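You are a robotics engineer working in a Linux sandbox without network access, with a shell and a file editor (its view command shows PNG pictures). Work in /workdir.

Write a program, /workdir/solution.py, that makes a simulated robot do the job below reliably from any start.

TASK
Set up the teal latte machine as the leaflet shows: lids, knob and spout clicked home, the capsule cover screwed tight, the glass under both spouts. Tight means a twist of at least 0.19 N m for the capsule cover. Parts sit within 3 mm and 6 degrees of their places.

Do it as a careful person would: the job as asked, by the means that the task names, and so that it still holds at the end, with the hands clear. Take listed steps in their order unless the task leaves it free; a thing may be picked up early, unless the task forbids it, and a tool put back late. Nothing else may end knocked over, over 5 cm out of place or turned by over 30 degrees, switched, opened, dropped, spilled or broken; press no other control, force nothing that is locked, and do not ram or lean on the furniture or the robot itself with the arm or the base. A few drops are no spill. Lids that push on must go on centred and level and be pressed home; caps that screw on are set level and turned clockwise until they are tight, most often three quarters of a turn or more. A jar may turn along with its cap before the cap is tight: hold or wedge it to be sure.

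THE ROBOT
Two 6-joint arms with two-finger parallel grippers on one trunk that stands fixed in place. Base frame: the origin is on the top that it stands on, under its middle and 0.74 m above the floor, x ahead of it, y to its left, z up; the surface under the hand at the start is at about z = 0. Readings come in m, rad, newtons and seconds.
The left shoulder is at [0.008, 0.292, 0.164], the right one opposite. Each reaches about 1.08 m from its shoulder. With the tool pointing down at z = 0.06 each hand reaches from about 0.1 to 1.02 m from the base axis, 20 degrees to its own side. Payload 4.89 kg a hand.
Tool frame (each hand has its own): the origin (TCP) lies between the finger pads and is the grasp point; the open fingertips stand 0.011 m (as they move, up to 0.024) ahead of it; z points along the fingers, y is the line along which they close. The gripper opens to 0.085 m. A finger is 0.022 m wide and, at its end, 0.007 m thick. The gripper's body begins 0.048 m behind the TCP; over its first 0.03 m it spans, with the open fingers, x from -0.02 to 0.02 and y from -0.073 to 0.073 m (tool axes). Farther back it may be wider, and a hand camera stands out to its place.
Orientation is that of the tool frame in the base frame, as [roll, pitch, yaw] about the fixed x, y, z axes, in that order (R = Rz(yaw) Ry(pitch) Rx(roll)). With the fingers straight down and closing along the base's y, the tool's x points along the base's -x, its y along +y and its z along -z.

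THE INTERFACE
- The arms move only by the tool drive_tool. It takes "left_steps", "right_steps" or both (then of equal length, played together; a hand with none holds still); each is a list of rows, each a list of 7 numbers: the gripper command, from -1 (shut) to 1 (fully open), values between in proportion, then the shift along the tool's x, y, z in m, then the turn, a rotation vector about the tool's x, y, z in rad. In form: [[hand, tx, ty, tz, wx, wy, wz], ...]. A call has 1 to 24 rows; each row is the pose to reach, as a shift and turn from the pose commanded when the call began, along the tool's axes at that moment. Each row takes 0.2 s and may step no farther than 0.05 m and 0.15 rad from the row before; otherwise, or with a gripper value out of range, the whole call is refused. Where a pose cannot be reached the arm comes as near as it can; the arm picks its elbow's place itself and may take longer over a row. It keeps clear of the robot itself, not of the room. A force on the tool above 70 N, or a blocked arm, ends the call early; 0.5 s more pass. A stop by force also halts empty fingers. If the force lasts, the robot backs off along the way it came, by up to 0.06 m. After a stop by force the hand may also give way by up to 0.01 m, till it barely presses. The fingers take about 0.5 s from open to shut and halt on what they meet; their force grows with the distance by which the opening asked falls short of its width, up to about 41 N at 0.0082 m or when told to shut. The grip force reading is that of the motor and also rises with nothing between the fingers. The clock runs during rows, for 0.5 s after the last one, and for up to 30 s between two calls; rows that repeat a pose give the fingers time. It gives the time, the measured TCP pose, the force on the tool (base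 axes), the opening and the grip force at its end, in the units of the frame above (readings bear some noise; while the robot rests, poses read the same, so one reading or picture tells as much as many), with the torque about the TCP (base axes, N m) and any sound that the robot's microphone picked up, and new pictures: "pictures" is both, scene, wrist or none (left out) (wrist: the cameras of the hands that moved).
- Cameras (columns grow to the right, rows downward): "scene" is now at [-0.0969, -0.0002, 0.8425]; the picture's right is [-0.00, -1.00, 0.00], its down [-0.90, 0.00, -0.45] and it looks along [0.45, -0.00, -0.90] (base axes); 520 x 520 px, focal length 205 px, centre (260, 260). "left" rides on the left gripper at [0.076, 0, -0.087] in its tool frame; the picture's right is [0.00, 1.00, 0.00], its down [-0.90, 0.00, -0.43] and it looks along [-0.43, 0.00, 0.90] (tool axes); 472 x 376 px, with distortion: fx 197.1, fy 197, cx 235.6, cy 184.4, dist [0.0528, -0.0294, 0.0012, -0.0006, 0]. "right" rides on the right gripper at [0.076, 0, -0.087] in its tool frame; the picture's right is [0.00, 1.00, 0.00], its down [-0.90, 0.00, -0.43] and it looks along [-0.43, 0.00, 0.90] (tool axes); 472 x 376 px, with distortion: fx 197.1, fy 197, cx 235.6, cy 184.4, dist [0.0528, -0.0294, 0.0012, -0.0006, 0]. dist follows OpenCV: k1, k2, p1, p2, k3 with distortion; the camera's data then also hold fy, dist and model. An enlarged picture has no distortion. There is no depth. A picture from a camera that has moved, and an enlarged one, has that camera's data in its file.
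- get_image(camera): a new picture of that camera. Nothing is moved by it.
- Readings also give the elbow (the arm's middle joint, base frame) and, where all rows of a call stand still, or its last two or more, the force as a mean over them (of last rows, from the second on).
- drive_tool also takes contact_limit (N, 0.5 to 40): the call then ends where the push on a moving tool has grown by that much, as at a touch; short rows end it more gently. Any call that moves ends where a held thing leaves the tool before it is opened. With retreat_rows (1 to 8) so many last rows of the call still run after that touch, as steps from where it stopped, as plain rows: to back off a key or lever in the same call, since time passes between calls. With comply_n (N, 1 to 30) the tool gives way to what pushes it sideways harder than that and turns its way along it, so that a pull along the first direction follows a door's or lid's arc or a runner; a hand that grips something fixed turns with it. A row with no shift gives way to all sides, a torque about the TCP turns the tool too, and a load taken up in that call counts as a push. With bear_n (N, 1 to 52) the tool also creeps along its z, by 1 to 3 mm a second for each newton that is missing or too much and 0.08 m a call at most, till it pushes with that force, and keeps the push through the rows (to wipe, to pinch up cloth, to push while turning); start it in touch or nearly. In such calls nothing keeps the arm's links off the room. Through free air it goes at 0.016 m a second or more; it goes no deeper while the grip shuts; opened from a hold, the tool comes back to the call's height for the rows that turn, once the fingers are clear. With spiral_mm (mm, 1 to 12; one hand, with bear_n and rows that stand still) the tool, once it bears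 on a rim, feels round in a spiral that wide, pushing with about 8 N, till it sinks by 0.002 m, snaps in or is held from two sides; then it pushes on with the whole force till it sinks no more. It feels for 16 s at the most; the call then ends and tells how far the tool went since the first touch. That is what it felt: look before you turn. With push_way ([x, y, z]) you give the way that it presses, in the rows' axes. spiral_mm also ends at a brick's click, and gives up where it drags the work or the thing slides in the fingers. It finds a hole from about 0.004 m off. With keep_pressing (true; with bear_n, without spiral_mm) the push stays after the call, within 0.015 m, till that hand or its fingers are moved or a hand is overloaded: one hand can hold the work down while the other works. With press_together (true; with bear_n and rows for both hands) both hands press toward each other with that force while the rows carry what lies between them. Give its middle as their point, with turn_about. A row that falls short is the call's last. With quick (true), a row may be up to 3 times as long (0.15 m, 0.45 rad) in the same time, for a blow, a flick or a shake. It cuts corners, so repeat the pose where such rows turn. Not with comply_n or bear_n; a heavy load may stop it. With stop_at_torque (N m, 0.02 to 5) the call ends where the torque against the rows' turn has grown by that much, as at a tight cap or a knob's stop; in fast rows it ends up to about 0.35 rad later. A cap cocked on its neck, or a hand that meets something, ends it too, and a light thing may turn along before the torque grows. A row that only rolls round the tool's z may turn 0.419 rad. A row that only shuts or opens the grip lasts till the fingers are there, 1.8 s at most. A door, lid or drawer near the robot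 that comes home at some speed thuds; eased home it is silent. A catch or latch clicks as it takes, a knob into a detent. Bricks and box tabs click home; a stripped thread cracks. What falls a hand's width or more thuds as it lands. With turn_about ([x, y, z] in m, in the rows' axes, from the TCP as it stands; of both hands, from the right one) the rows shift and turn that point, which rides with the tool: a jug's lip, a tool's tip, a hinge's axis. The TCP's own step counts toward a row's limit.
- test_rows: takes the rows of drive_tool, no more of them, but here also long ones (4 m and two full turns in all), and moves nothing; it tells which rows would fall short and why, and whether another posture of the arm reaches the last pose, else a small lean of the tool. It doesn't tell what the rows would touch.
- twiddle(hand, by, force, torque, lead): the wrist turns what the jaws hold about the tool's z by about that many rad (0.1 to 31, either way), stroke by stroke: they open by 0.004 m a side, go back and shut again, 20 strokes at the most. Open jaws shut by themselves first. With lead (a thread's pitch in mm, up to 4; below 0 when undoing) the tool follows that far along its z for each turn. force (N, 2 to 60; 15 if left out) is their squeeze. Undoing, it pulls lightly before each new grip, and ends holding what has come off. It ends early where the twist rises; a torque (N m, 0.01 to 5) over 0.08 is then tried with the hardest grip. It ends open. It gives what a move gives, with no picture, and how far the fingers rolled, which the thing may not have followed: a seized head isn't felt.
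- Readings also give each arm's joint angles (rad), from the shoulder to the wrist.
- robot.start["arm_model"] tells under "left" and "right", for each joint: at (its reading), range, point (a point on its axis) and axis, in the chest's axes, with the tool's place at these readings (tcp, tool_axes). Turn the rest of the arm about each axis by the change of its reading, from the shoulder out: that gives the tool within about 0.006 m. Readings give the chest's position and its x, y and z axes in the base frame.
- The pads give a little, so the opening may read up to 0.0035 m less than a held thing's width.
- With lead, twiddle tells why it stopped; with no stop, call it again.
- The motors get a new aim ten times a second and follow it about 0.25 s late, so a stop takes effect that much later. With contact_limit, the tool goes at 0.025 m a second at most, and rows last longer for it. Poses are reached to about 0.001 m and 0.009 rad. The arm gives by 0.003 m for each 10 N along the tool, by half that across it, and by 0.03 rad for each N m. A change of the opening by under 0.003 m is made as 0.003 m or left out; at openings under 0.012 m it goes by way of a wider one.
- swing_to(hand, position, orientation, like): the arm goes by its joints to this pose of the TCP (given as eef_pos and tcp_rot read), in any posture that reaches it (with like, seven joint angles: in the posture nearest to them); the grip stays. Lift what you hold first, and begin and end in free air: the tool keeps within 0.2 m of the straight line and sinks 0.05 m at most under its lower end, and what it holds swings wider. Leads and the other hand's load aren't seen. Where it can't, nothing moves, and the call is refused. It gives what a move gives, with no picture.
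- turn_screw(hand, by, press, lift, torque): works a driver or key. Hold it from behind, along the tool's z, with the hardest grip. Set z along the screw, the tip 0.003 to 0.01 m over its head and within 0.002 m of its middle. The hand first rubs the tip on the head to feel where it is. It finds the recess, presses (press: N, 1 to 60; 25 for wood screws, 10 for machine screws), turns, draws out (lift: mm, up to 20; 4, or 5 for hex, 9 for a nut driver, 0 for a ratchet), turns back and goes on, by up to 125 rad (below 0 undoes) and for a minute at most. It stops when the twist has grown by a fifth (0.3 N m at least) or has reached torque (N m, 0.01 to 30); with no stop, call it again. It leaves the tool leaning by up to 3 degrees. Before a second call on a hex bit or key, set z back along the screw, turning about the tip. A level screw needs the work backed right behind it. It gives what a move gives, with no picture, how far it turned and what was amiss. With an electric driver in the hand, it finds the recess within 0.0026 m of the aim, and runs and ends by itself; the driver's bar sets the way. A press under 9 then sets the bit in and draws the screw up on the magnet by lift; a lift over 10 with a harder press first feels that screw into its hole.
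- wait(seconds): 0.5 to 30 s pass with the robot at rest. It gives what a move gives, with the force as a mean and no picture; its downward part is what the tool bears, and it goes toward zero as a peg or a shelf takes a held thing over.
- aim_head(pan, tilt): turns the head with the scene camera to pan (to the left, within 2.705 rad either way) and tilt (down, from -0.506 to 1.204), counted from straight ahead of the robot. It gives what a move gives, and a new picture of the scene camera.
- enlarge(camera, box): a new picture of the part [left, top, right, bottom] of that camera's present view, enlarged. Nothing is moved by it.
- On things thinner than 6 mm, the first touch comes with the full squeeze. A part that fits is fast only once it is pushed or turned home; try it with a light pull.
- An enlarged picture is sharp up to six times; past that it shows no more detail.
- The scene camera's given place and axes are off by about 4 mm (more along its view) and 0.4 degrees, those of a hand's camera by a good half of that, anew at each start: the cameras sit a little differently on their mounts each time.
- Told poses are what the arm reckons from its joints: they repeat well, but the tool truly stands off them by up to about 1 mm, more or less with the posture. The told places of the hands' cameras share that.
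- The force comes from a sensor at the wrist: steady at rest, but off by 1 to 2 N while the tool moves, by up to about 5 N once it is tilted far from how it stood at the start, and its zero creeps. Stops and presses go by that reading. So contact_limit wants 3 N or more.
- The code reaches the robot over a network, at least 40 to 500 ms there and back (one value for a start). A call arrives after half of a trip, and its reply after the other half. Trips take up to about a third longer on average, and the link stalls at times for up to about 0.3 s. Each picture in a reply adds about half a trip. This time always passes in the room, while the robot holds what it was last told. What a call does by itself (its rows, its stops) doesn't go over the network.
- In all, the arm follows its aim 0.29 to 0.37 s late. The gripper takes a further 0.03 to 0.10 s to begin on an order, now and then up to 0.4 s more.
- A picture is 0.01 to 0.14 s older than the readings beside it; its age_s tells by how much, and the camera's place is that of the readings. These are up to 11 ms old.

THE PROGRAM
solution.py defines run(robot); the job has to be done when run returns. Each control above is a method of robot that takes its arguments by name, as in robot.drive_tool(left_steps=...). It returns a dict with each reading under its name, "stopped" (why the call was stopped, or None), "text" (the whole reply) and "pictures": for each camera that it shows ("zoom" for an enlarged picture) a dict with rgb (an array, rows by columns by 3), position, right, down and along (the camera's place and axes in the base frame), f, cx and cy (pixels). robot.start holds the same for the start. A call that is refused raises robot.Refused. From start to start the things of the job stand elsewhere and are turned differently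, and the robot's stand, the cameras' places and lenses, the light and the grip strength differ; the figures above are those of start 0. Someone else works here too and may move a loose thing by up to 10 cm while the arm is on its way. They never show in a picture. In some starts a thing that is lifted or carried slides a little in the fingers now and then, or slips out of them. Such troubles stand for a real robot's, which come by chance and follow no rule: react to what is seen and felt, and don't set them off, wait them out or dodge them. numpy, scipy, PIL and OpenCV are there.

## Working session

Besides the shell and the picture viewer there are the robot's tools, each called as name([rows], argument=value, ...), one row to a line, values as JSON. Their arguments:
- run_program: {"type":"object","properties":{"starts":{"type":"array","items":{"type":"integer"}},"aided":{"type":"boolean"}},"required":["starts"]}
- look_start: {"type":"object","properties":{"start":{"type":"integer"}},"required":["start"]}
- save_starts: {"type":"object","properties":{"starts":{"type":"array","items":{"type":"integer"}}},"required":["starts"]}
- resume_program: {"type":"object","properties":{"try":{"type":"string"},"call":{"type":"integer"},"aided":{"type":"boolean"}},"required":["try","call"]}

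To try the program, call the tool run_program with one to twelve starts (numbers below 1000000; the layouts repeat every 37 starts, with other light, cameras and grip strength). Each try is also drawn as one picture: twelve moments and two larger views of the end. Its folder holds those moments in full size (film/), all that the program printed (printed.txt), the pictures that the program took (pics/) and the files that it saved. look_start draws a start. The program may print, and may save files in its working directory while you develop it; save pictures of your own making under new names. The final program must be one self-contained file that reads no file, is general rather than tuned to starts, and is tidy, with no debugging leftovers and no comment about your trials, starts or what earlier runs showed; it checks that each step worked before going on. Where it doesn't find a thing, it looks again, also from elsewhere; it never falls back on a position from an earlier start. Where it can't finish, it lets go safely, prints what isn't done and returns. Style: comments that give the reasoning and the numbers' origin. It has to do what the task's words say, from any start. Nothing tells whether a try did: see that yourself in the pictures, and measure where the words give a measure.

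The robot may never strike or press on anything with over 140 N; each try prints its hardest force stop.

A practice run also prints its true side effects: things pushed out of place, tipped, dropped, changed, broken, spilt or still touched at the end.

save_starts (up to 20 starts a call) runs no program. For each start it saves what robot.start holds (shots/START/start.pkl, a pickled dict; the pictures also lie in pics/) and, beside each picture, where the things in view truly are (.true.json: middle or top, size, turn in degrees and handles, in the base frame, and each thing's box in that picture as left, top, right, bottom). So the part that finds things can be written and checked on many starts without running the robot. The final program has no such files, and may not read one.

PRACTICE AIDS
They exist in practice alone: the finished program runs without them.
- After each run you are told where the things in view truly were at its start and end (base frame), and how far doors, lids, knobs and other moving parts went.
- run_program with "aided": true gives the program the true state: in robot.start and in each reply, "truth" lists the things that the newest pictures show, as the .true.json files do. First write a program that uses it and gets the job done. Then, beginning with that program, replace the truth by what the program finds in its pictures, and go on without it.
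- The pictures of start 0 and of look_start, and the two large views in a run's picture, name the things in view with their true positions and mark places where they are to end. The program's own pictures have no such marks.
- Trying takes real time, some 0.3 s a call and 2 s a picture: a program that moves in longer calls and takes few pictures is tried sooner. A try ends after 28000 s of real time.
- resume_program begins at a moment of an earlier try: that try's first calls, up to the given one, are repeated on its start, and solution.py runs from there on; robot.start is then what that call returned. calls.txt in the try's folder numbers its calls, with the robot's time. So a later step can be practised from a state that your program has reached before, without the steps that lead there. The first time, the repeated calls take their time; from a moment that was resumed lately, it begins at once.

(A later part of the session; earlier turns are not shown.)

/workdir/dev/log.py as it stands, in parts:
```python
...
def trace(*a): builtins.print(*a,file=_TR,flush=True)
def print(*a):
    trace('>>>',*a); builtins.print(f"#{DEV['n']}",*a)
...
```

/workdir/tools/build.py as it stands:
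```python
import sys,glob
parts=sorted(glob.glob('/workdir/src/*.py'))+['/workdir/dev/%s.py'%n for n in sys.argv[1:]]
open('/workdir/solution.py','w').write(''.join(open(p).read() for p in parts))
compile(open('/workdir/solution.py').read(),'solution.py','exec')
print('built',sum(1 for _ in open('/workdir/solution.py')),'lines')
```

```bash
cd /workdir && cat src/e_find.py; python3 -m pyflakes solution.py 2>&1 | head
```

```text
# ---------------------------------------------------------- finding things

# The job's share of the bench, in cells of 1 cm.
CELLS = np.array([(x, y, 0) for x in np.arange(-.03, .7, .01) for y in np.arange(-.54, .63, .01)])
# Hues as log(red / green) and log(blue / green), less those of the bench's top in the same
# picture. That takes out the light and the camera's colour cast.
HUES = [('bench', 0, 0), ('clear', .03, .06), ('grey', .15, .12), ('cream', .19, .02), ('teal', -.3, .15),
        ('teal', -.1, .16), ('brown', .36, -.23), ('brown', .58, -.45), ('purple', .6, .85)]
# A shape that lies right has 0.6 to 0.9 of its edges met, one that lies wrong less than half.
SEEN = .5
# The merit of a right guess is 0.5 to 0.8; a wrong one gets near that only on another thing, which that then claims.
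FOUND = .45
# How far a first guess may be off: shift (m) and turn (rad) in level axes, the camera's own errors included.
GUESSED = np.array([5, 5, 1.5, .3, .3, 4]) * MM_DEG
# The same, as a rule and at the worst, by a camera whose mount is known: on the bench, and stuck in a hole or a seat.
ON_BENCH = np.array([[4, 4, .7, .15, .15, 3], [6, 6, .3, 0, 0, 5]]) * MM_DEG
STUCK = np.array([[3, 3, .7, 1.5, 1.5, 3], [3, 3, .7, 2.5, 2.5, 5]]) * MM_DEG
# Leaning on something, by a guess that is made in steps of 12 degrees.
HEAPED = np.array([[3, 3, 3, 3, 3, 3], [4, 4, 5, 6, 6, 4]]) * MM_DEG
# Just let go in its seat. Between the pads, with y from one to the other; a round head may also roll there.
LET_GO = np.array([[2, 2, 1.5, 1.5, 1.5, 2], [4, 4, 3, 4, 4, 4]]) * MM_DEG
IN_HAND = np.array([[.4, .6, .5, .4, .3, .5], [4, .6, 5, .6, 5, .6]]) * MM_DEG
BY_ITS_HEAD = np.array([[.4, .6, .5, .4, .3, .5], [4, .6, 5, 2, 3, 4]]) * MM_DEG
# Closing in on a seat: the whole machine, and then the host with its play.
AS_A_WHOLE = np.array([1.5, 1.5, .7, .15, .15, .7]) * MM_DEG
WITH_PLAY = np.array([[1, 1, .4, .1, .1, .7], [2, 2, .5, .2, .2, 1.2]]) * MM_DEG
# The grid after a jolt: in its tray, or with one side 6 mm up on the tray's rim.
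JOLTED = np.array([[2, 2, 1.5, 2.5, 2.5, 2], [5, 5, 3, 5, 5, 6]]) * MM_DEG


def without(places, *things):
    return {thing: pose for thing, pose in places.items() if thing not in things}


def at(image, pixels):
    return image[np.rint(pixels[:, 1]).astype(int), np.rint(pixels[:, 0]).astype(int)]


class Search:
    """One view, made ready for trying a thing at many places: its hues, and its edges where nothing known shows."""

    def __init__(self, view):
        # The tolerances below, which count in pixels, suit at most 0.9 of them to the millimetre.
        sight = np.r_[(view.size / 2 - view.centre) / view.f, 1]
        scale = view.f * max(-sight @ view.pose[2, :3], .3) / view.pose[2, 3]
        self.view = view = view.shrunk(min(1., 900 / scale))
        self.cells = CELLS[clearance(CELLS + 3 * MM * UP, without(view.places, BENCH)) > 8 * MM]
        self.open = self.unexplained()
        hues = view.tints(1.2, 8)[..., 1:]
        bare = at(hues, self.showing(0)[1])
        bare = bare[::1 + len(bare) // 400]
        # The bench's top has one hue all over, so that is the commonest.
        alike = np.linalg.norm(bare[:, None] - bare, axis=2) < .03
        bench = np.median(bare[alike[alike.sum(1).argmax()]], 0) if len(bare) else 0
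        self.hue = self.open * np.argmin([((hues - bench - np.float32(hue[1:])) ** 2).sum(2) for hue in HUES], 0)
        view.crests[:, ~self.open] = UNSEEN

    def unexplained(self):
        """The pixels that show neither the robot nor a thing that is known."""
        view = self.view
        columns, rows = view.size // 4
        grid = (np.dstack(np.meshgrid(range(columns), range(rows))).reshape(-1, 2) + .5) * view.size / (columns, rows)
        rays = np.c_[(grid - view.centre) / view.f, np.ones(len(grid))]
        depths = view.pose[2, 3] / np.maximum(-rays @ view.pose[2, :3], .2)
        free = np.uint8(~view.hidden(rays * depths[:, None])).reshape(rows, columns)
        free = cv2.resize(free, tuple(view.size), interpolation=cv2.INTER_NEAREST) > 0
        free[[0, -1]] = free[:, [0, -1]] = False
        return free

    def showing(self, height):
        """The points at this height over the free cells that show in the view, with their pixels and depths."""
        points = self.cells + height * UP
        in_camera = apply(inv(self.view.pose), points)
        pixels = self.view.pixels(in_camera)
        keep = self.view.inside(pixels) & (in_camera[:, 2] > .05)
        keep[keep] = at(self.open, pixels[keep])
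        return points[keep], pixels[keep], in_camera[keep, 2]

    def blobs(self, colours, height, radius, fill):
        """The points at this height where a patch of about this radius has these colours, the likeliest first.

        A thin thing fills only so much of the patch.
        """
        points, pixels, depths = self.showing(height)
        sums = cv2.integral(np.uint8(np.isin(self.hue, [k for k, hue in enumerate(HUES) if hue[0] in colours])))

        def share(reach):
            half = np.maximum(reach * self.view.f / depths, 1.5)[:, None]
            low, high = (np.clip(np.rint(pixels + side * half), 0, self.view.size) for side in (-1, 1))
            a, b, c, d = (at(sums, np.c_[x[:, 0], y[:, 1]]) for x in (low, high) for y in (low, high))
            return (a - b - c + d) / (high - low).prod(1)

        # A wall has the colour all round, a part only in the middle.
        merits = share(.45 * radius) + share(.8 * radius) - 1.5 * share(2 * radius)
        for _ in range(6):
            if merits.max(initial=0) < .3 * fill:
                return
            best = points[merits.argmax()]
            yield best
            merits[np.linalg.norm(points - best, axis=1) < max(.8 * radius, .025)] = 0

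    def guesses(self, thing, rest, yaws, spot=None, reach=.02):
        """(share of its edges that are roughly met, pose) for a thing that rests in this way, the best first.

        It is tried within reach of this spot, or else of wherever its colours show.
        """
        hull = apply(rest, thing.shape.hull)
        middle = (hull.min(0) + hull.max(0)) / 2
        radius = np.hypot(*(hull - middle)[:, :2].T).max()
        fill = min(1., .8 * cv2.contourArea(cv2.convexHull(np.float32(hull[:, :2] / radius))))
        step, reach = max(2.5 * MM, radius / 40, reach / 18), max(reach, .5 * radius)
        steps = np.arange(-reach, reach + MM, step)
        camera, out = inv(self.view.pose), []
        offsets = np.array([(x, y, 0) for x in steps for y in steps])
        # The capsule's underside is of grey foil.
        colours = thing.colours + ('grey',) * (thing is CAPSULE and fallen(rest))
        for blob in self.blobs(colours, middle[2], radius, fill) if spot is None else [spot]:
            best = 0, None
            for yaw in np.arange(yaws[0], yaws[1] + 1e-3, min(2.2 * step / radius, 20 * DEG)):
                pose = standing(*blob[:2], yaw) @ shift(-middle[0], -middle[1]) @ rest
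                _, points, normals, weight = self.view.facing(thing.shape, camera @ pose)
                some = np.s_[::1 + len(points) // 80]
                shifted = points[some] + offsets[:, None] @ camera[:3, :3].T
                met = self.view.roughly_met(shifted, normals[some], weight[some])
                best = max(best, (met.max(), shift(*offsets[met.argmax()]) @ pose), key=lambda guess: guess[0])
            out.append(best)
        return sorted(out, key=lambda guess: -guess[0])


def middle_of(thing, pose):
    """A level frame in the middle of a thing."""
    return shift(*apply(pose, thing.shape.hull).mean(0))


def kept_level(thing, pose, found):
    """The pose, slid and turned over what it stands on as far as it was found to be."""
    before, after = middle_of(thing, pose), middle_of(thing, found)
    return standing(*after[:2, 3], yaw_of(found @ inv(pose)), before[2, 3]) @ inv(before) @ pose


def judge(views, thing, pose):
    """A thing's pose by the best of these views, the share of its edges that they meet, and how much they show.

    The last is 1 for each sharp view of the whole thing.
    """
    shares = np.array([visible(view, thing.shape, pose) for view in views])
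    # A view is sharp with 0.8 pixels to the millimetre, or with 40 across the thing.
    scales = np.array([view.f / norm(view.pose[:3, 3] - pose[:3, 3]) for view in views])
    weights = shares ** 2 * np.minimum(1, scales * max(1 / 800, thing.radius / 60))
    best = [k for k in np.argsort(-weights)[:3] if shares[k] > .4]
    if not best:
        return pose, 0., 0.
    reaches = max(7, 60 * thing.radius), 5, 3, 2, 1.2
    fits = [refit(views[k], thing.shape, pose, GUESSED, reaches, middle_of(thing, pose)) for k in best]
    met = np.average([met for _, met in fits], weights=weights[best])
    return kept_level(thing, pose, fits[0][0]), met, weights[best].sum()


def merit(met, shown):
    """The share of a thing's edges that are met, drawn towards chance where little of it shows."""
    return (met * shown + UNSEEN * .2) / (shown + .2)


def candidates(rests, views):
    """(merit, thing, pose) for all that looks like a thing in one of its rests, the best first."""
    guesses, judged = [], []
    for search in map(Search, views):
        for thing, rest, yaws in rests:
            guesses += [(rough, thing, pose) for rough, pose in search.guesses(thing, rest, yaws)[:3] if rough > .3]
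    for _, thing, pose in sorted(guesses, key=lambda guess: -guess[0]):
        if not any(other is thing and alike(thing, pose, found) for _, other, found in judged):
            found, met, shown = judge(views, thing, pose)
            judged.append((merit(met, shown), thing, found))
    return sorted(judged, key=lambda candidate: -candidate[0])


def find_leaflet(view, pose):
    """The leaflet's pose by a view of the scene camera; this pose, if it doesn't show."""
    view.places = without(view.places, LEAFLET, ROOM)
    fits = [(pose, SEEN), judge([view], LEAFLET, pose)]
    # Its panels repeat every 84 mm and have a printed frame: a fit that lies on those meets up to 0.9 of the edges.
    if fits[1][1] < .93:
        guesses = [pose] + [guess for *_, guess in candidates([(LEAFLET, *LEAFLET.rests[0])], [view])[:2]]
        fits += [judge([view], LEAFLET, guess @ shift(.084 * step, back))
                 for guess in guesses for step in range(-2, 3) for back in (-.015, 0, .015)]
    return max(fits, key=lambda result: result[1] - .3 * norm(result[0][:3, 3] - pose[:3, 3]))[0]


def locate(view, thing, pose):
    """A thing's pose by a sharp view, from a guess up to 12 mm off, and the share of its edges met."""
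    if not lies_flat(thing, pose):
        return seek(view, thing.shape, pose, STUCK, middle_of(thing, pose))
    found, met = seek(view, thing.shape, pose, ON_BENCH, middle_of(thing, pose))
    return kept_level(thing, pose, found), met


def identify(view, rests, hunch):
    """(merit, thing, pose) for the thing, in one of its rests, that best explains a sharp view of a hunch's place."""
    def fitted(guesses):
        fits = [(thing, *locate(view, thing, pose)) for thing, pose in guesses]
        return [(merit(met, visible(view, thing.shape, pose) ** 2), thing, pose, met)
                for thing, pose, met in fits if vacant(thing, pose, view.places)]

    def evidence(rival):
        """The edges that are met beyond what a wrong attitude meets. Most things that fall stay upright."""
        _, thing, pose, met = rival
        return view.edges(thing.shape, inv(view.pose) @ pose)[4].sum() * (met - .35) * (1 if fallen(pose) else 1.15)

    search, spot = Search(view), middle_of(*hunch)[:3, 3]
    guesses = sorted(((rough, thing, pose) for thing, rest, yaws in rests
                      for rough, pose in search.guesses(thing, rest, yaws, spot)), key=lambda guess: -guess[0])
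    rivals = fitted([hunch] + [guess[1:] for guess in guesses[:5]])
    _, best, *_ = max(rivals, key=lambda rival: rival[0], default=(0, None))
    # The share of edges that are met would favour an attitude that shows nothing but an outline.
    rivals += fitted([(thing, pose) for _, thing, pose in guesses[5:] if thing is best])
    worth, thing, pose = max((rival for rival in rivals if rival[1] is best), key=evidence, default=(0, *hunch))[:3]
    return worth, thing, floor_first(view, thing, pose) if thing in (TANK, CONTAINER) else pose


def heaps(part):
    """The rests of a part that lies on the machine's base, 28 mm up, or that leans on something."""
    for rest, _ in part.rests + part.falls:
        yield raised(rest, .028)
        for lean, axis in itertools.product((12, -12, 24, -24, 36, -36), np.eye(3)[:2]):
            pose = turn(*axis * lean * DEG) @ rest
            yield raised(pose, -part.shape.heights(pose)[0])


def rummage(views, part, hunch):
    """(merit, pose) for a fallen part within 60 mm of this pose, even if something holds it off the bench.

    With so many attitudes to choose from, one picture always offers a wrong one that fits. Several have to agree.
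    """
    def gap(pose):
        return clearance(apply(pose, part.shape.samples[::4, :3]), without(views[0].places, BENCH)).min()

    def agreed(pose, ray):
        about = middle_of(part, pose)
        terms = [(view, part.shape, lambda x, seen=inv(view.pose) @ about: seen @ nudge(x) @ inv(about) @ pose)
                 for view in views]
        # How far off it lies along its first line of sight is the least certain.
        x, met = max((fit(terms, HEAPED[1], (6, 4, 3, 2, 1.2, .8, .8), np.r_[ray * depth, 0, 0, 0])
                      for depth in (-.012, 0, .012)), key=lambda result: result[1])
        pose = about @ nudge(x) @ inv(about) @ pose
        return merit(met, sum(visible(view, part.shape, pose) ** 2 for view in views) / 2), pose

    found = [agreed(hunch, UP)]
    for view in views[:2]:
        bare = copy.copy(view)
        bare.places = {}
        search, spot = Search(bare), middle_of(part, hunch)[:3, 3]
        guesses = [guess for rest in heaps(part) for guess in search.guesses(part, rest, (0, 2 * math.pi), spot, .06)]
        touching = [guess for guess in guesses if abs(gap(guess[1])) < .011]
        for _, pose in sorted(touching, key=lambda guess: -guess[0])[:6]:
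            pose, _ = seek(view, part.shape, pose, HEAPED, middle_of(part, pose), 0)
            found.append(agreed(pose, unit(pose[:3, 3] - view.pose[:3, 3])))
    possible = [(worth, pose) for worth, pose in found if gap(pose) > -6 * MM and part.shape.heights(pose)[0] > -4 * MM]
    worth, pose = max(possible, key=lambda result: result[0] - .05 * fallen(result[1]), default=(0, hunch))
    return worth, floor_first(views[0], part, pose) if part in (TANK, CONTAINER) else pose


def floor_first(view, vessel, pose):
    """A vessel's pose, turned end for end if it lies and its floor shows at the other end.

    Both ends have the same outline, but the floor darkens the last 4 mm of the upper wall, by 2 to 20 %.
    Seen aslant, that band is up to 7 mm wide.
    """
    up, half = np.rint(pose[2, :2]), vessel.shape.blocks[0][1][:2]
    wall = [[(*(up + side * up[::-1]) * half, z) for side in np.linspace(-.7, .7, 40)] for z in np.arange(2.5, 9) * MM]

    def band(pose):
        pixels = np.float32(view.project(apply(pose, wall)))
        light = cv2.remap(view.tints(.8, 8), pixels, None, cv2.INTER_LINEAR)[..., 0]
        return np.median(light[2:] - light[:-2], axis=1).max()

    other = pose @ shift(z=vessel.height) @ turn(*up * math.pi)
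    return other if norm(up) == 1 and band(other) > band(pose) + .015 else pose


def alike(thing, a, b):
    step = inv(a) @ b
    return norm(step[:3, 3]) < 5 * MM and lean_of(step) < .2 and abs(wrap(yaw_of(step), thing.period or 1e-9)) < .1


def on_bench(thing, pose):
    return thing.shape.heights(pose)[0] < 3.5 * MM


def lies_flat(thing, pose):
    """Whether a thing rests on the bench alone, in one of its own attitudes."""
    return on_bench(thing, pose) and any(norm(pose[2, :3] - rest[2, :3]) < .06 for rest, _ in thing.rests + thing.falls)


def fallen(pose):
    return lean_of(pose) > 45 * DEG


def vacant(thing, pose, places):
    """Whether none of these things stands on the bench where this one would."""
    if ROOM in places and thing in PARTS:
        # The riser's place is known only to 10 mm.
        riser = blocks_of({ROOM: places[ROOM]})[0]
        if block_gaps(middle_of(thing, pose)[:3, 3], *riser) < -10 * MM:
            return False
    points = np.vstack([thing.shape.hull, [frame[:3, 3] for frame, _ in thing.shape.blocks]])
    others = {other: there for other, there in without(places, BENCH, ROOM).items() if on_bench(other, there)}
    # A thin thing can't reach deep into another one, so those are compared by their footprints.
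    own, *prints = [cv2.convexHull(np.float32(apply(there, other.shape.hull)[:, :2] / MM))
                    for other, there in [(thing, pose), *without(others, MACHINE, MAST).items()]]
    shared = any(cv2.intersectConvexConvex(own, other)[0] > .4 * min(map(cv2.contourArea, (own, other)))
                 for other in prints)
    return not on_bench(thing, pose) or not shared and clearance(apply(pose, points), others).min() > -3 * MM
python3.13: No module named pyflakes
```

```bash
cd /workdir && ls runs/027_start304 runs/027_start304/film && python3 tools/build.py && md5sum solution.py && grep -c "DEV\|trace(" solution.py
```

```text
runs/027_start304:
calls.txt
film
film.png
pics
printed.txt
solution.py

runs/027_start304/film:
00_0s.png
01_46s.png
02_96s.png
03_138s.png
04_216s.png
05_278s.png
06_389s.png
07_498s.png
08_711s.png
09_910s.png
10_1187s.png
11_1281s.png
built 2611 lines
ae40ad615b60e0c07bd8f43be505c510  solution.py
0
```

run_program(starts=[24,25,26,27,28,29])

```text
start 24: the program ran to its end; ended at 788 s after 492 calls; force stops 0; side effects: none; picture: runs/036_start24/film.png
truly, at the start (base frame, m): teal latte machine middle [0.408, -0.068, 0.092], turned -88.0 degrees; small drip tray middle [0.515, 0.286, 0.012], turned -86.0 degrees; drip grid middle [0.204, -0.214, 0.007], turned -7.0 degrees; tall water tank middle [0.19, -0.088, 0.07], turned 153.0 degrees; purple coffee capsule middle [0.116, -0.257, 0.013], turned 165.0 degrees; short milk container middle [0.51, -0.464, 0.048], turned 26.0 degrees; suction tube middle [0.335, -0.371, 0.069], turned -112.0 degrees; latte glass middle [0.171, 0.197, 0.038], turned 149.0 degrees; water tank lid middle [0.402, 0.164, 0.013], turned -180.0 degrees; capsule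 cover middle [0.209, 0.101, 0.023], turned 90.0 degrees; frothing lid middle [0.278, -0.487, 0.015], turned -38.0 degrees; froth knob middle [0.213, -0.009, 0.011], turned -172.0 degrees; milk spout middle [0.361, -0.304, 0.038], turned -112.0 degrees; leaflet middle [0.622, -0.07, 0.233], turned -91.0 degrees; letter d middle [0.443, -0.546, 0.038], turned -90.0 degrees; letter e middle [0.443, -0.592, 0.038], turned -90.0 degrees
truly, at the end (base frame, m): teal latte machine middle [0.408, -0.068, 0.092], turned -88.0 degrees; small drip tray middle [0.362, -0.073, 0.02], turned 92.0 degrees; drip grid middle [0.362, -0.073, 0.033], turned 92.0 degrees; tall water tank middle [0.425, 0.023, 0.082], turned 92.0 degrees; short milk container middle [0.51, -0.464, 0.048], turned 26.0 degrees; suction tube middle [0.335, -0.371, 0.069], turned -112.0 degrees; latte glass middle [0.171, 0.197, 0.038], turned 149.0 degrees; water tank lid middle [0.425, 0.023, 0.159], turned 92.0 degrees; capsule cover middle [0.209, 0.101, 0.023], turned 90.0 degrees; frothing lid middle [0.278, -0.487, 0.015], turned -38.0 degrees; froth knob middle [0.213, -0.009, 0.011], turned -172.0 degrees; milk spout middle [0.361, -0.304, 0.038], turned -112.0 degrees; leaflet middle [0.622, -0.07, 0.233], turned -91.0 degrees; drying block middle [0.352, -0.328, 0.018], turned -112.0 degrees; letter d middle [0.443, -0.546, 0.038], turned -90.0 degrees; letter h middle [0.387, -0.546, 0.038], turned -90.0 degrees
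Trouble: the drip grid has slipped out of the fingers.
Trouble: the drip grid does not show where it was.
Trouble: the capsule has slipped out of the fingers.
Trouble: the capsule has slipped out of the fingers.
Trouble: the right hand fell short of its goal.
Trouble: the right hand fell short of its goal.
Trouble: the right hand fell short of its goal.
Trouble: the right hand fell short of its goal.
Trouble: the right hand fell short of its goal.
Trouble: the right hand fell short of its goal.
Trouble: the right hand fell short of its goal.
Trouble: the right hand fell short of its goal.
Trouble: the right hand fell short of its goal.
Trouble: the right hand fell short of its goal.
Trouble: the right hand fell short of its goal.
Giving up: the capsule could not be fitted.
Not fitted: capsule, capsule cover, milk container, frothing lid, suction tube, froth knob, milk spout, glass.

start 25: the program ran to its end; ended at 1514 s after 716 calls; force stops 0; side effects: none; picture: runs/036_start25/film.png
truly, at the start (base frame, m): teal latte machine middle [0.373, -0.062, 0.092], turned -87.0 degrees; small drip tray middle [0.374, 0.242, 0.012], turned 178.0 degrees; drip grid middle [0.169, 0.014, 0.007], turned 27.0 degrees; tall water tank middle [0.449, 0.176, 0.07], turned 89.0 degrees; purple coffee capsule middle [0.233, -0.099, 0.013], turned -155.0 degrees; short milk container middle [0.4, -0.287, 0.048], turned -68.0 degrees; suction tube middle [0.313, -0.37, 0.069], turned -93.0 degrees; latte glass middle [0.332, 0.138, 0.038], turned 74.0 degrees; water tank lid middle [0.252, 0.308, 0.013], turned 164.0 degrees; capsule cover middle [0.1, -0.181, 0.023], turned -157.0 degrees; froth knob middle [0.183, -0.237, 0.011], turned -87.0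 degrees; milk spout middle [0.317, -0.298, 0.038], turned -93.0 degrees; leaflet middle [0.624, -0.07, 0.233], turned -90.0 degrees; letter d middle [0.443, -0.546, 0.038], turned -90.0 degrees; letter e middle [0.443, -0.592, 0.038], turned -90.0 degrees; letter f middle [0.443, -0.638, 0.038], turned -90.0 degrees
truly, at the end (base frame, m): teal latte machine middle [0.373, -0.062, 0.092], turned -87.0 degrees; small drip tray middle [0.328, -0.068, 0.02], turned -87.0 degrees; drip grid middle [0.328, -0.068, 0.033], turned -87.0 degrees; tall water tank middle [0.388, 0.029, 0.082], turned 93.0 degrees; short milk container middle [0.334, -0.16, 0.06], turned 93.0 degrees; suction tube middle [0.339, -0.173, 0.083], turned -27.0 degrees; latte glass middle [0.328, -0.068, 0.078], turned 118.0 degrees; water tank lid middle [0.388, 0.029, 0.159], turned 93.0 degrees; capsule cover middle [0.398, -0.064, 0.198], turned 59.0 degrees; frothing lid middle [0.334, -0.16, 0.116], turned -87.0 degrees; froth knob middle [0.338, -0.173, 0.142], turned -116.0 degrees; milk spout middle [0.318, -0.11, 0.134], turned -88.0 degrees; leaflet middle [0.624, -0.07, 0.233], turned -90.0 degrees; drying block middle [0.315, -0.324, 0.018], turned -93.0 degrees; letter d middle [0.443, -0.546, 0.038], turned -90.0 degrees; letter h middle [0.387, -0.546, 0.038], turned -90.0 degrees
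Trouble: the drip grid has slipped out of the fingers.
The froth knob is fast, but the pictures do not show it squarely in its place.
The latte machine is set up.

start 26: the program ran to its end; ended at 1127 s after 619 calls; force stops 0; side effects: none; picture: runs/036_start26/film.png
truly, at the start (base frame, m): teal latte machine middle [0.355, -0.012, 0.092], turned -88.0 degrees; small drip tray middle [0.081, 0.103, 0.012], turned 73.0 degrees; drip grid middle [0.138, -0.002, 0.007], turned 29.0 degrees; tall water tank middle [0.561, 0.283, 0.07], turned 46.0 degrees; purple coffee capsule middle [0.439, 0.227, 0.013], turned 53.0 degrees; short milk container middle [0.136, -0.205, 0.048], turned -40.0 degrees; suction tube middle [0.236, -0.293, 0.069], turned -87.0 degrees; latte glass middle [0.236, 0.214, 0.038], turned -77.0 degrees; water tank lid middle [0.317, 0.35, 0.013], turned -70.0 degrees; frothing lid middle [0.144, -0.303, 0.015], turned 6.0 degrees; froth knob middle [0.298, -0.221, 0.011], turned -69.0 degrees; milk spout middle [0.232, -0.221, 0.038], turned -87.0 degrees; leaflet middle [0.574, -0.02, 0.233], turned -90.0 degrees; letter d middle [0.393, -0.496, 0.038], turned -90.0 degrees; letter h middle [0.337, -0.496, 0.038], turned -90.0 degrees; letter e middle [0.393, -0.542, 0.038], turned -90.0 degrees
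truly, at the end (base frame, m): teal latte machine middle [0.355, -0.012, 0.092], turned -88.0 degrees; small drip tray middle [0.31, -0.017, 0.02], turned -88.0 degrees; drip grid middle [0.31, -0.017, 0.033], turned -88.0 degrees; tall water tank middle [0.373, 0.079, 0.082], turned -89.0 degrees; purple coffee capsule middle [0.381, -0.014, 0.188], turned -20.0 degrees; short milk container middle [0.313, -0.108, 0.06], turned 91.0 degrees; suction tube middle [0.318, -0.121, 0.083], turned 11.0 degrees; latte glass middle [0.308, -0.016, 0.078], turned 47.0 degrees; water tank lid middle [0.373, 0.079, 0.159], turned -89.0 degrees; capsule cover middle [0.38, -0.014, 0.198], turned 6.0 degrees; frothing lid middle [0.313, -0.108, 0.116], turned -88.0 degrees; froth knob middle [0.318, -0.121, 0.142], turned -83.0 degrees; milk spout middle [0.299, -0.058, 0.134], turned -88.0 degrees; leaflet middle [0.574, -0.02, 0.233], turned -90.0 degrees; letter d middle [0.393, -0.496, 0.038], turned -90.0 degrees; letter h middle [0.337, -0.496, 0.038], turned -90.0 degrees
Trouble: no free way for the right hand.
Trouble: no free way for the right hand.
The latte machine is set up.

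start 27: the program ran to its end; ended at 1245 s after 666 calls; force stops 0; side effects: none; picture: runs/036_start27/film.png
truly, at the start (base frame, m): teal latte machine middle [0.381, 0.029, 0.092], turned -90.0 degrees; small drip tray middle [0.403, 0.42, 0.012], turned -26.0 degrees; drip grid middle [0.205, 0.167, 0.007], turned 6.0 degrees; tall water tank middle [0.252, 0.388, 0.07], turned -180.0 degrees; purple coffee capsule middle [0.229, 0.074, 0.013], turned 121.0 degrees; short milk container middle [0.196, -0.308, 0.048], turned -179.0 degrees; suction tube middle [0.292, -0.246, 0.069], turned -83.0 degrees; latte glass middle [0.436, 0.259, 0.038], turned -39.0 degrees; water tank lid middle [0.253, 0.269, 0.013], turned -20.0 degrees; capsule cover middle [0.144, 0.047, 0.023], turned -94.0 degrees; frothing lid middle [0.343, -0.326, 0.015], turned 172.0 degrees; froth knob middle [0.22, -0.089, 0.011], turned 39.0 degrees; milk spout middle [0.284, -0.174, 0.038], turned -83.0 degrees; leaflet middle [0.624, 0.03, 0.233], turned -90.0 degrees; letter d middle [0.443, -0.446, 0.038], turned -90.0 degrees; drying block middle [0.287, -0.199, 0.018], turned -83.0 degrees
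truly, at the end (base frame, m): teal latte machine middle [0.381, 0.029, 0.092], turned -90.0 degrees; small drip tray middle [0.335, 0.027, 0.02], turned -90.0 degrees; drip grid middle [0.335, 0.026, 0.033], turned -91.0 degrees; tall water tank middle [0.401, 0.121, 0.082], turned -90.0 degrees; short milk container middle [0.336, -0.065, 0.06], turned 90.0 degrees; latte glass middle [0.334, 0.026, 0.078], turned 20.0 degrees; water tank lid middle [0.401, 0.121, 0.159], turned 90.0 degrees; capsule cover middle [0.406, 0.026, 0.198], turned 82.0 degrees; frothing lid middle [0.336, -0.065, 0.116], turned -90.0 degrees; froth knob middle [0.34, -0.079, 0.142], turned 37.0 degrees; milk spout middle [0.323, -0.014, 0.134], turned -90.0 degrees; drying block middle [0.287, -0.199, 0.018], turned -83.0 degrees; leaflet middle [0.624, 0.03, 0.233], turned -90.0 degrees; letter h middle [0.387, -0.446, 0.038], turned -90.0 degrees; letter d middle [0.443, -0.446, 0.038], turned -90.0 degrees; letter i middle [0.387, -0.492, 0.038], turned -90.0 degrees
The latte machine is set up.

start 28: the program ran to its end; ended at 1010 s after 527 calls; force stops 0; side effects: none; picture: runs/036_start28/film.png
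truly, at the start (base frame, m): teal latte machine middle [0.385, -0.057, 0.092], turned -94.0 degrees; small drip tray middle [0.213, 0.148, 0.012], turned 64.0 degrees; drip grid middle [0.162, -0.028, 0.007], turned -122.0 degrees; tall water tank middle [0.419, 0.236, 0.07], turned -102.0 degrees; purple coffee capsule middle [0.187, -0.106, 0.013], turned 1.0 degrees; short milk container middle [0.217, -0.183, 0.048], turned 154.0 degrees; suction tube middle [0.323, -0.341, 0.069], turned -87.0 degrees; latte glass middle [0.105, 0.279, 0.038], turned 55.0 degrees; water tank lid middle [0.447, 0.399, 0.013], turned 110.0 degrees; capsule cover middle [0.182, -0.288, 0.023], turned 101.0 degrees; frothing lid middle [0.334, -0.423, 0.015], turned 166.0 degrees; froth knob middle [0.479, -0.312, 0.011], turned 96.0 degrees; milk spout middle [0.319, -0.269, 0.038], turned -87.0 degrees; leaflet middle [0.626, -0.074, 0.233], turned -91.0 degrees; drying block middle [0.321, -0.295, 0.018], turned -87.0 degrees; letter d middle [0.443, -0.546, 0.038], turned -90.0 degrees
truly, at the end (base frame, m): teal latte machine middle [0.384, -0.057, 0.092], turned -94.0 degrees; small drip tray middle [0.339, -0.057, 0.02], turned 86.0 degrees; drip grid middle [0.339, -0.057, 0.033], turned 86.0 degrees; tall water tank middle [0.411, 0.032, 0.082], turned -94.0 degrees; short milk container middle [0.333, -0.147, 0.06], turned 86.0 degrees; suction tube middle [0.336, -0.162, 0.083], turned -34.0 degrees; latte glass middle [0.339, -0.057, 0.078], turned -99.0 degrees; water tank lid middle [0.411, 0.032, 0.159], turned 86.0 degrees; capsule cover middle [0.409, -0.062, 0.198], turned 47.0 degrees; frothing lid middle [0.333, -0.147, 0.116], turned -94.0 degrees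; froth knob middle [0.336, -0.162, 0.142], turned 127.0 degrees; milk spout middle [0.323, -0.096, 0.134], turned -91.0 degrees; leaflet middle [0.626, -0.074, 0.233], turned -91.0 degrees; drying block middle [0.321, -0.295, 0.018], turned -87.0 degrees; letter d middle [0.443, -0.546, 0.038], turned -90.0 degrees; letter h middle [0.387, -0.546, 0.038], turned -90.0 degrees
The latte machine is set up.

start 29: the program ran to its end; ended at 974 s after 586 calls; force stops 0; side effects: none; picture: runs/036_start29/film.png
truly, at the start (base frame, m): teal latte machine middle [0.424, 0.018, 0.092], turned -89.0 degrees; small drip tray middle [0.171, 0.246, 0.012], turned -110.0 degrees; drip grid middle [0.279, 0.225, 0.007], turned 19.0 degrees; tall water tank middle [0.603, 0.299, 0.07], turned -89.0 degrees; purple coffee capsule middle [0.389, -0.188, 0.013], turned 83.0 degrees; short milk container middle [0.159, -0.31, 0.048], turned -16.0 degrees; suction tube middle [0.3, -0.239, 0.069], turned -90.0 degrees; latte glass middle [0.16, -0.014, 0.038], turned 93.0 degrees; water tank lid middle [0.442, 0.367, 0.013], turned -5.0 degrees; capsule cover middle [0.274, 0.106, 0.023], turned -102.0 degrees; frothing lid middle [0.164, -0.167, 0.015], turned -68.0 degrees; froth knob middle [0.227, -0.042, 0.011], turned 170.0 degrees; milk spout middle [0.3, -0.167, 0.038], turned -90.0 degrees; leaflet middle [0.624, 0.03, 0.233], turned -90.0 degrees; letter d middle [0.443, -0.446, 0.038], turned -90.0 degrees; drying block middle [0.3, -0.193, 0.018], turned -90.0 degrees
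truly, at the end (base frame, m): teal latte machine middle [0.424, 0.018, 0.092], turned -89.0 degrees; small drip tray middle [0.379, 0.014, 0.02], turned 91.0 degrees; drip grid middle [0.378, 0.014, 0.033], turned -89.0 degrees; tall water tank middle [0.443, 0.108, 0.082], turned -89.0 degrees; purple coffee capsule middle [0.449, 0.015, 0.188], turned 129.0 degrees; short milk container middle [0.381, -0.077, 0.06], turned -89.0 degrees; suction tube middle [0.385, -0.091, 0.083], turned -50.0 degrees; latte glass middle [0.377, 0.014, 0.078], turned 170.0 degrees; water tank lid middle [0.443, 0.108, 0.159], turned -89.0 degrees; capsule cover middle [0.449, 0.015, 0.198], turned 54.0 degrees; frothing lid middle [0.381, -0.077, 0.116], turned -89.0 degrees; froth knob middle [0.385, -0.091, 0.142], turned -141.0 degrees; milk spout middle [0.368, -0.027, 0.134], turned -90.0 degrees; leaflet middle [0.624, 0.03, 0.233], turned -90.0 degrees; letter d middle [0.443, -0.446, 0.038], turned -90.0 degrees; letter h middle [0.387, -0.446, 0.038], turned -90.0 degrees
Trouble: the milk container does not show where it was.
The latte machine is set up.
```

View /workdir/runs/036_start24/film.png

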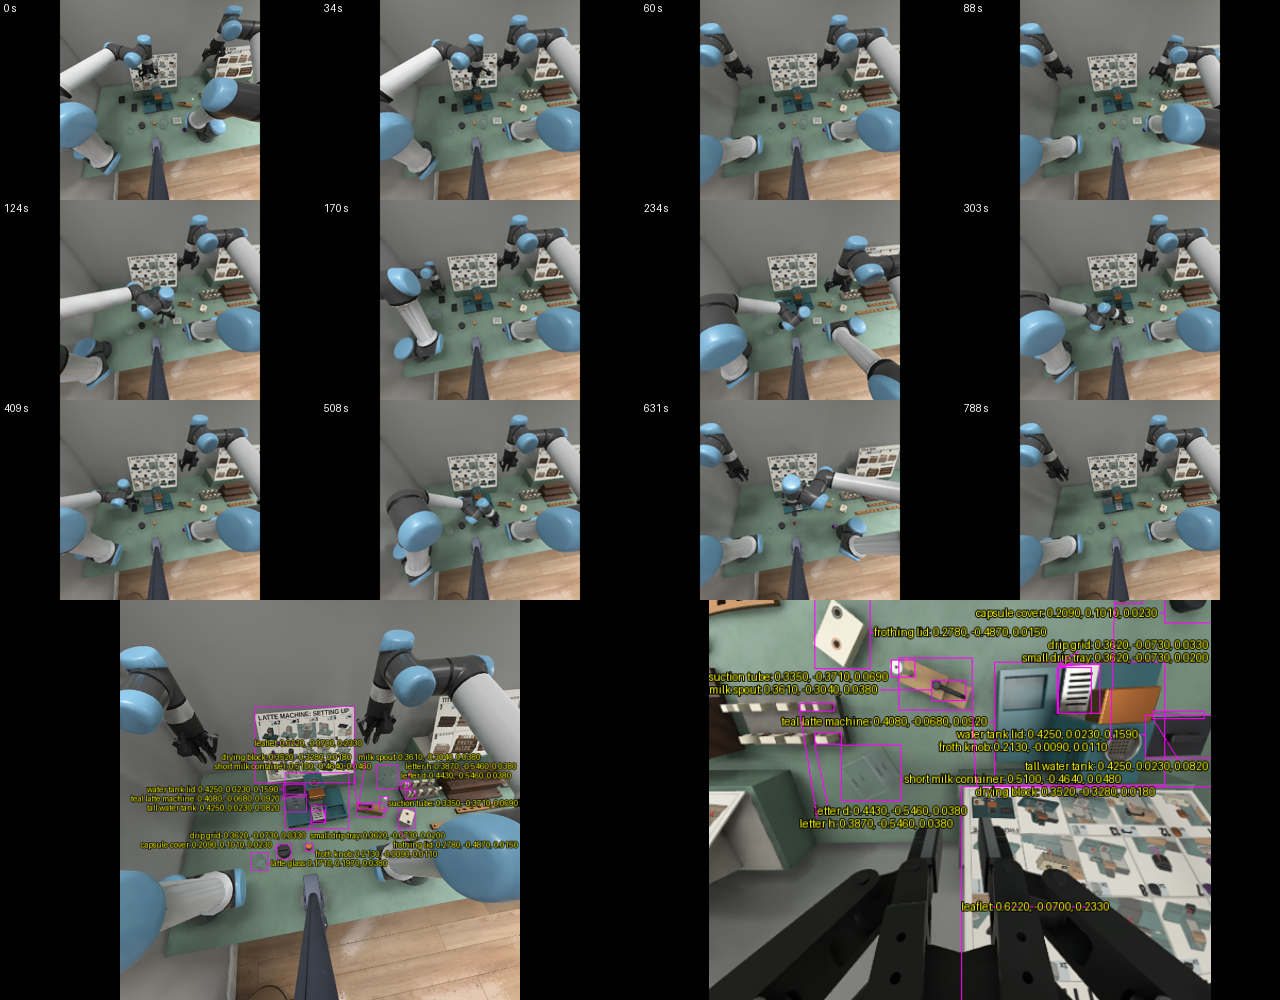

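```bash
cd /workdir && md5sum solution.py && tail -150 runs/036_start24/calls.txt | awk '{printf "%s:%s:%s ", $1,$2,substr($4,1,1)} END {print ""}'; ls runs/036_start24/pics | tail -30
```

```text
ae40ad615b60e0c07bd8f43be505c510  solution.py
343:522.8:e 344:523.0:e 345:523.2:e 346:523.3:e 347:523.5:e 348:523.6:e 349:523.8:e 350:523.9:e 351:529.7:d 352:529.7:e 353:529.8:e 354:529.9:e 355:530.0:e 356:530.1:e 357:530.2:e 358:530.3:e 359:534.8:d 360:534.8:e 361:539.0:d 362:539.1:e 363:544.7:d 364:546.0:d 365:546.1:e 366:558.1:d 367:558.2:e 368:563.2:d 369:563.2:e 370:568.9:d 371:571.0:d 372:571.0:e 373:584.8:d 374:587.4:d 375:587.4:e 376:590.4:d 377:590.4:e 378:595.5:d 379:595.5:e 380:608.6:d 381:608.6:e 382:612.5:d 383:612.6:e 384:617.6:d 385:617.7:e 386:631.0:d 387:631.1:e 388:634.2:d 389:634.2:e 390:634.5:e 391:640.7:d 392:644.6:d 393:644.7:e 394:644.9:e 395:645.1:e 396:645.3:e 397:645.4:e 398:645.6:e 399:645.7:e 400:654.5:d 401:655.4:d 402:659.3:d 403:659.3:e 404:659.6:e 405:659.7:e 406:659.9:e 407:660.1:e 408:660.2:e 409:660.4:e 410:668.6:d 411:672.5:d 412:672.5:e 413:672.8:e 414:672.9:e 415:673.1:e 416:673.2:e 417:673.4:e 418:673.6:e 419:681.4:d 420:682.3:d 421:686.2:d 422:686.4:e 423:686.6:e 424:686.8:e 425:686.9:e 426:687.1:e 427:687.2:e 428:687.4:e 429:695.9:d 430:696.8:d 431:700.7:d 432:700.8:e 433:701.0:e 434:701.2:e 435:701.4:e 436:701.5:e 437:701.7:e 438:701.8:e 439:709.8:d 440:710.7:d 441:714.6:d 442:714.6:e 443:714.9:e 444:715.0:e 445:715.2:e 446:715.4:e 447:715.5:e 448:715.6:e 449:723.6:d 450:724.5:d 451:728.4:d 452:728.5:e 453:728.7:e 454:728.8:e 455:729.0:e 456:729.1:e 457:729.2:e 458:729.4:e 459:737.1:d 460:738.0:d 461:741.9:d 462:742.0:e 463:742.2:e 464:742.3:e 465:742.5:e 466:742.6:e 467:742.8:e 468:742.9:e 469:751.2:d 470:752.1:d 471:756.0:d 472:756.0:e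 473:756.2:e 474:756.4:e 475:756.6:e 476:756.7:e 477:756.9:e 478:757.0:e 479:765.3:d 480:766.2:d 481:770.1:d 482:770.1:e 483:770.4:e 484:770.5:e 485:770.7:e 486:770.8:e 487:771.0:e 488:771.1:e 489:779.9:d 490:780.8:d 491:784.7:d 492:788.0:d 
511_zoom.json
511_zoom.png
516_zoom.json
516_zoom.png
517_zoom.json
517_zoom.png
518_zoom.json
518_zoom.png
519_zoom.json
519_zoom.png
520_zoom.json
520_zoom.png
521_zoom.json
521_zoom.png
522_zoom.json
522_zoom.png
526_zoom.json
526_zoom.png
527_zoom.json
527_zoom.png
528_zoom.json
528_zoom.png
529_zoom.json
529_zoom.png
530_zoom.json
530_zoom.png
531_zoom.json
531_zoom.png
532_zoom.json
532_zoom.png
```

```bash
cd /workdir && ls runs/036_start24/pics | grep png | tr '\n' ' ' | tail -c 1800; echo; cat runs/036_start24/pics/532_zoom.json; cat tools/mont.py; cat tools/crop.py; cat dev/sabo.py | head -40
```

```text
m.png 309_zoom.png 318_zoom.png 319_zoom.png 320_zoom.png 321_zoom.png 322_zoom.png 323_zoom.png 324_zoom.png 325_zoom.png 326_zoom.png 330_zoom.png 333_zoom.png 336_zoom.png 341_zoom.png 342_zoom.png 343_zoom.png 344_zoom.png 345_zoom.png 346_zoom.png 347_zoom.png 350_zoom.png 351_zoom.png 352_zoom.png 353_zoom.png 354_zoom.png 355_zoom.png 356_zoom.png 357_zoom.png 362_zoom.png 365_zoom.png 370_zoom.png 371_zoom.png 372_zoom.png 373_zoom.png 374_zoom.png 375_zoom.png 376_zoom.png 377_zoom.png 380_zoom.png 381_zoom.png 382_zoom.png 383_zoom.png 384_zoom.png 385_zoom.png 386_zoom.png 387_zoom.png 389_zoom.png 390_zoom.png 391_zoom.png 392_zoom.png 393_zoom.png 394_zoom.png 395_zoom.png 397_zoom.png 400_zoom.png 403_zoom.png 405_zoom.png 408_zoom.png 411_zoom.png 414_zoom.png 416_zoom.png 419_zoom.png 421_zoom.png 423_zoom.png 425_zoom.png 428_zoom.png 430_zoom.png 431_zoom.png 434_zoom.png 435_zoom.png 436_zoom.png 437_zoom.png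 438_zoom.png 439_zoom.png 440_zoom.png 444_zoom.png 445_zoom.png 446_zoom.png 447_zoom.png 448_zoom.png 449_zoom.png 450_zoom.png 454_zoom.png 455_zoom.png 456_zoom.png 457_zoom.png 458_zoom.png 459_zoom.png 460_zoom.png 464_zoom.png 465_zoom.png 466_zoom.png 467_zoom.png 468_zoom.png 469_zoom.png 470_zoom.png 474_zoom.png 475_zoom.png 476_zoom.png 477_zoom.png 478_zoom.png 479_zoom.png 480_zoom.png 485_zoom.png 486_zoom.png 487_zoom.png 488_zoom.png 489_zoom.png 490_zoom.png 491_zoom.png 495_zoom.png 496_zoom.png 497_zoom.png 498_zoom.png 499_zoom.png 500_zoom.png 501_zoom.png 505_zoom.png 506_zoom.png 507_zoom.png 508_zoom.png 509_zoom.png 510_zoom.png 511_zoom.png 516_zoom.png 517_zoom.png 518_zoom.png 519_zoom.png 520_zoom.png 521_zoom.png 522_zoom.png 526_zoom.png 527_zoom.png 528_zoom.png 529_zoom.png 530_zoom.png 531_zoom.png 532_zoom.png 
{"position": [-0.0906, -0.0119, 0.8499], "right": [-0.1687, -0.9857, 0.0], "down": [-0.8285, 0.1418, -0.5417], "along": [0.534, -0.0914, -0.8406], "f": 690.6, "cx": 316.9, "cy": 455.0, "age_s": 0.04}import sys
from PIL import Image, ImageDraw
def mont(files, out, cols=3, size=None, label=True):
    ims=[Image.open(f).convert('RGB') if isinstance(f,str) else f for f in files]
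    if size: ims=[i.resize((size,int(i.height*size/i.width)),Image.LANCZOS) for i in ims]
    w=max(i.width for i in ims); h=max(i.height for i in ims)
    rows=(len(ims)+cols-1)//cols
    W=Image.new('RGB',(w*cols,h*rows))
    d=ImageDraw.Draw(W)
    for k,i in enumerate(ims):
        W.paste(i,(w*(k%cols),h*(k//cols)))
        if label and isinstance(files[k],str): d.text((w*(k%cols)+3,h*(k//cols)+3),files[k].split('/')[-1][:-4],fill=(255,255,0))
    W.save(out)
if __name__=='__main__':
    cols=int(sys.argv[1]); size=int(sys.argv[2])
    mont(sys.argv[3:],'pics/m.png',cols,size or None)
import sys,glob,json; sys.path.insert(0,'tools')
from mont import mont
import numpy as np, cv2
from PIL import Image,ImageDraw
run=sys.argv[1]; pt=np.array(list(map(float,sys.argv[2].split(',')))); lo,hi=int(sys.argv[3]),int(sys.argv[4]); size=int(sys.argv[5]); out=sys.argv[6]
ims=[]
for f in sorted(glob.glob(f'runs/{run}/pics/*_zoom.png')):
    n=int(f.split('/')[-1][:-9])
    if not lo<=n<=hi: continue
    j=json.load(open(f[:-4]+'.json')); h,w=cv2.imread(f).shape[:2]
    P=pt-j['position']; z=P@j['along']
    u=P@j['right']/z*j['f']+j['cx']; v=P@j['down']/z*j['f']+j['cy']
    if z>0 and 0<u<w and 0<v<h:
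        r=j['f']/z*.075
        im=Image.open(f).convert('RGB').crop((int(u-r),int(v-r),int(u+r),int(v+r))).resize((size,size),Image.LANCZOS)
        ImageDraw.Draw(im).text((2,2),str(n),fill=(255,255,0)); ims.append(im)
print(len(ims)); mont(ims[:56],out,1600//size)
LAYOUT_M={0: [0.373, -0.061], 1: [0.397, -0.015], 2: [0.357, 0.035], 3: [0.373, 0.084], 4: [0.345, 0.083], 5: [0.407, 0.072], 6: [0.395, 0.083], 7: [0.385, 0.027], 8: [0.306, -0.015], 9: [0.421, -0.066], 10: [0.351, -0.01], 11: [0.406, 0.102]}

def _layout():
    c=DEV['truth']['teal latte machine']['centre'][:2]
    return min(LAYOUT_M,key=lambda i:norm(np.subtract(LAYOUT_M[i],c)))
def _spill(job,hand,tilt):
    part=hand.load[0]; trace(f"#{DEV['n']} == SPILL {part.name} {tilt}")
    for spot in itertools.islice(job.spots(part,hand.load_pose,part.falls[0][0]),0,None,8):
        tools=[]
        for z in (.06,.09,.12,.16):
            for yaw in range(0,360,30):
                for s in (1,-1):
                    T=tool_at((*spot[:2,3],z),yaw*DEG,s*min(tilt,130)*DEG,hand.width); q=hand.solve(T)[0]
                    if np.isfinite(q).all() and job.space(hand).gaps(q,.085,hand.load)[0]>.012: tools.append((z*30+np.abs(q-hand.joints).sum()*.3-lean_of(T@hand.load[1]),q))
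        for _,q in sorted(tools,key=lambda t:t[0])[:12]:
            if job.route(hand,q) is not None:
                job.gets_to(hand,[q])
                job.robot.drive_tool(**{hand.side+'_steps':[[1,0,0,0,0,0,0]]*5})
                job.drive(hand,[hand.pose]*3)
                return
    trace('no way to spill')
_take=Job.take
def _take_and_spill(self,plan):
    _take(self,plan)
    tilt=DEV['spill'].pop(plan.part,None)
    if tilt: _spill(self,plan.hand,tilt)
Job.take=_take_and_spill
def _rest(part,att):
    p=copy.copy(part); p.falls=[]; Part.may_fall(p,[att],[]); return p.falls[0][0]
def _lay_plan(job,part,att):
    old=part.grips; part.grips=old+part.fallen_grips+(grips(43,13.5,(90,),(60,-60,68,-68))+grips(55,6.5,(0,),(60,-60,68,-68)) if part is TANK_LID else [])
    try: return job.aside(part,bool,_rest(part,att))
    finally: part.grips=old
def _lay(job,part,atts):
    for att in atts:
        job.survey(part); trace(f"#{DEV['n']} == LAY {part.name} {att}")
        plan=_lay_plan(job,part,att)
        if not plan and fallen(job.places[part]):
            plan=next(filter(None,(job.aside(part,lambda places:(s:=copy.copy(job),setattr(s,'places',places),_lay_plan(s,part,att))[2],r) for r,_ in part.falls if abs(lean_of(r)-lean_of(job.places[part]))<.1)),None)
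            if plan: job.take(plan); job.hand_on(plan,0); job.survey(part); plan=_lay_plan(job,part,att)
```

```bash
cd /workdir && P=runs/036_start24/pics; for n in 362 365 370 397 400 403 405 408 411 414 416 419 421 423 425 428 430 431 434 440; do python3 -c "
import json;j=json.load(open('$P/${n}_zoom.json'));print($n,j['position'],j['along'],j['f'])"; done; python3 tools/mont.py 5 300 $(for n in 362 365 370 397 400 403 405 408 411 414 416 419 421 423 425 428 430 431 434 440; do echo $P/${n}_zoom.png; done)
```

```text
362 [0.2357, -0.1052, 0.108] [-0.4253, -0.7065, -0.5657] 881.7
365 [0.2352, -0.1044, 0.0738] [-0.4193, -0.71, -0.5658] 784.5
370 [0.2356, -0.1058, 0.1078] [-0.4251, -0.7067, -0.5655] 613.0
397 [0.2244, 0.0195, 0.3435] [0.6256, 0.0237, -0.7798] 730.7
400 [0.3691, 0.1581, 0.3425] [-0.0497, -0.6271, -0.7774] 730.7
403 [0.3016, -0.0966, 0.3426] [0.2659, 0.5684, -0.7786] 730.7
405 [0.2651, -0.0357, 0.3083] [0.7327, 0.2631, -0.6276] 724.8
408 [0.4588, 0.1615, 0.3422] [-0.0498, -0.6264, -0.7779] 730.7
411 [0.4582, -0.039, 0.3641] [-0.0724, 0.4467, -0.8917] 736.1
414 [0.2397, -0.2104, 0.3429] [0.5926, 0.2148, -0.7764] 730.7
416 [0.309, -0.288, 0.3429] [0.2654, 0.5697, -0.7779] 735.0
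419 [0.3018, -0.0476, 0.3412] [0.3083, -0.5491, -0.7767] 730.7
421 [0.3269, -0.1271, 0.3422] [0.6118, -0.1597, -0.7747] 730.7
423 [0.3993, -0.2839, 0.3428] [0.2639, 0.5721, -0.7765] 730.7
425 [0.4242, -0.102, 0.3641] [0.2248, -0.3919, -0.8921] 748.3
428 [0.1461, -0.0186, 0.3572] [0.628, -0.0013, -0.7782] 480.1
430 [0.192, -0.111, 0.357] [0.4454, -0.4473, -0.7756] 354.3
431 [0.192, -0.111, 0.357] [0.4456, -0.4473, -0.7755] 1073.6
434 [-0.0906, -0.0119, 0.8499] [0.534, -0.0914, -0.8406] 1441.2
440 [-0.0906, -0.0119, 0.8499] [0.534, -0.0914, -0.8406] 690.6
```

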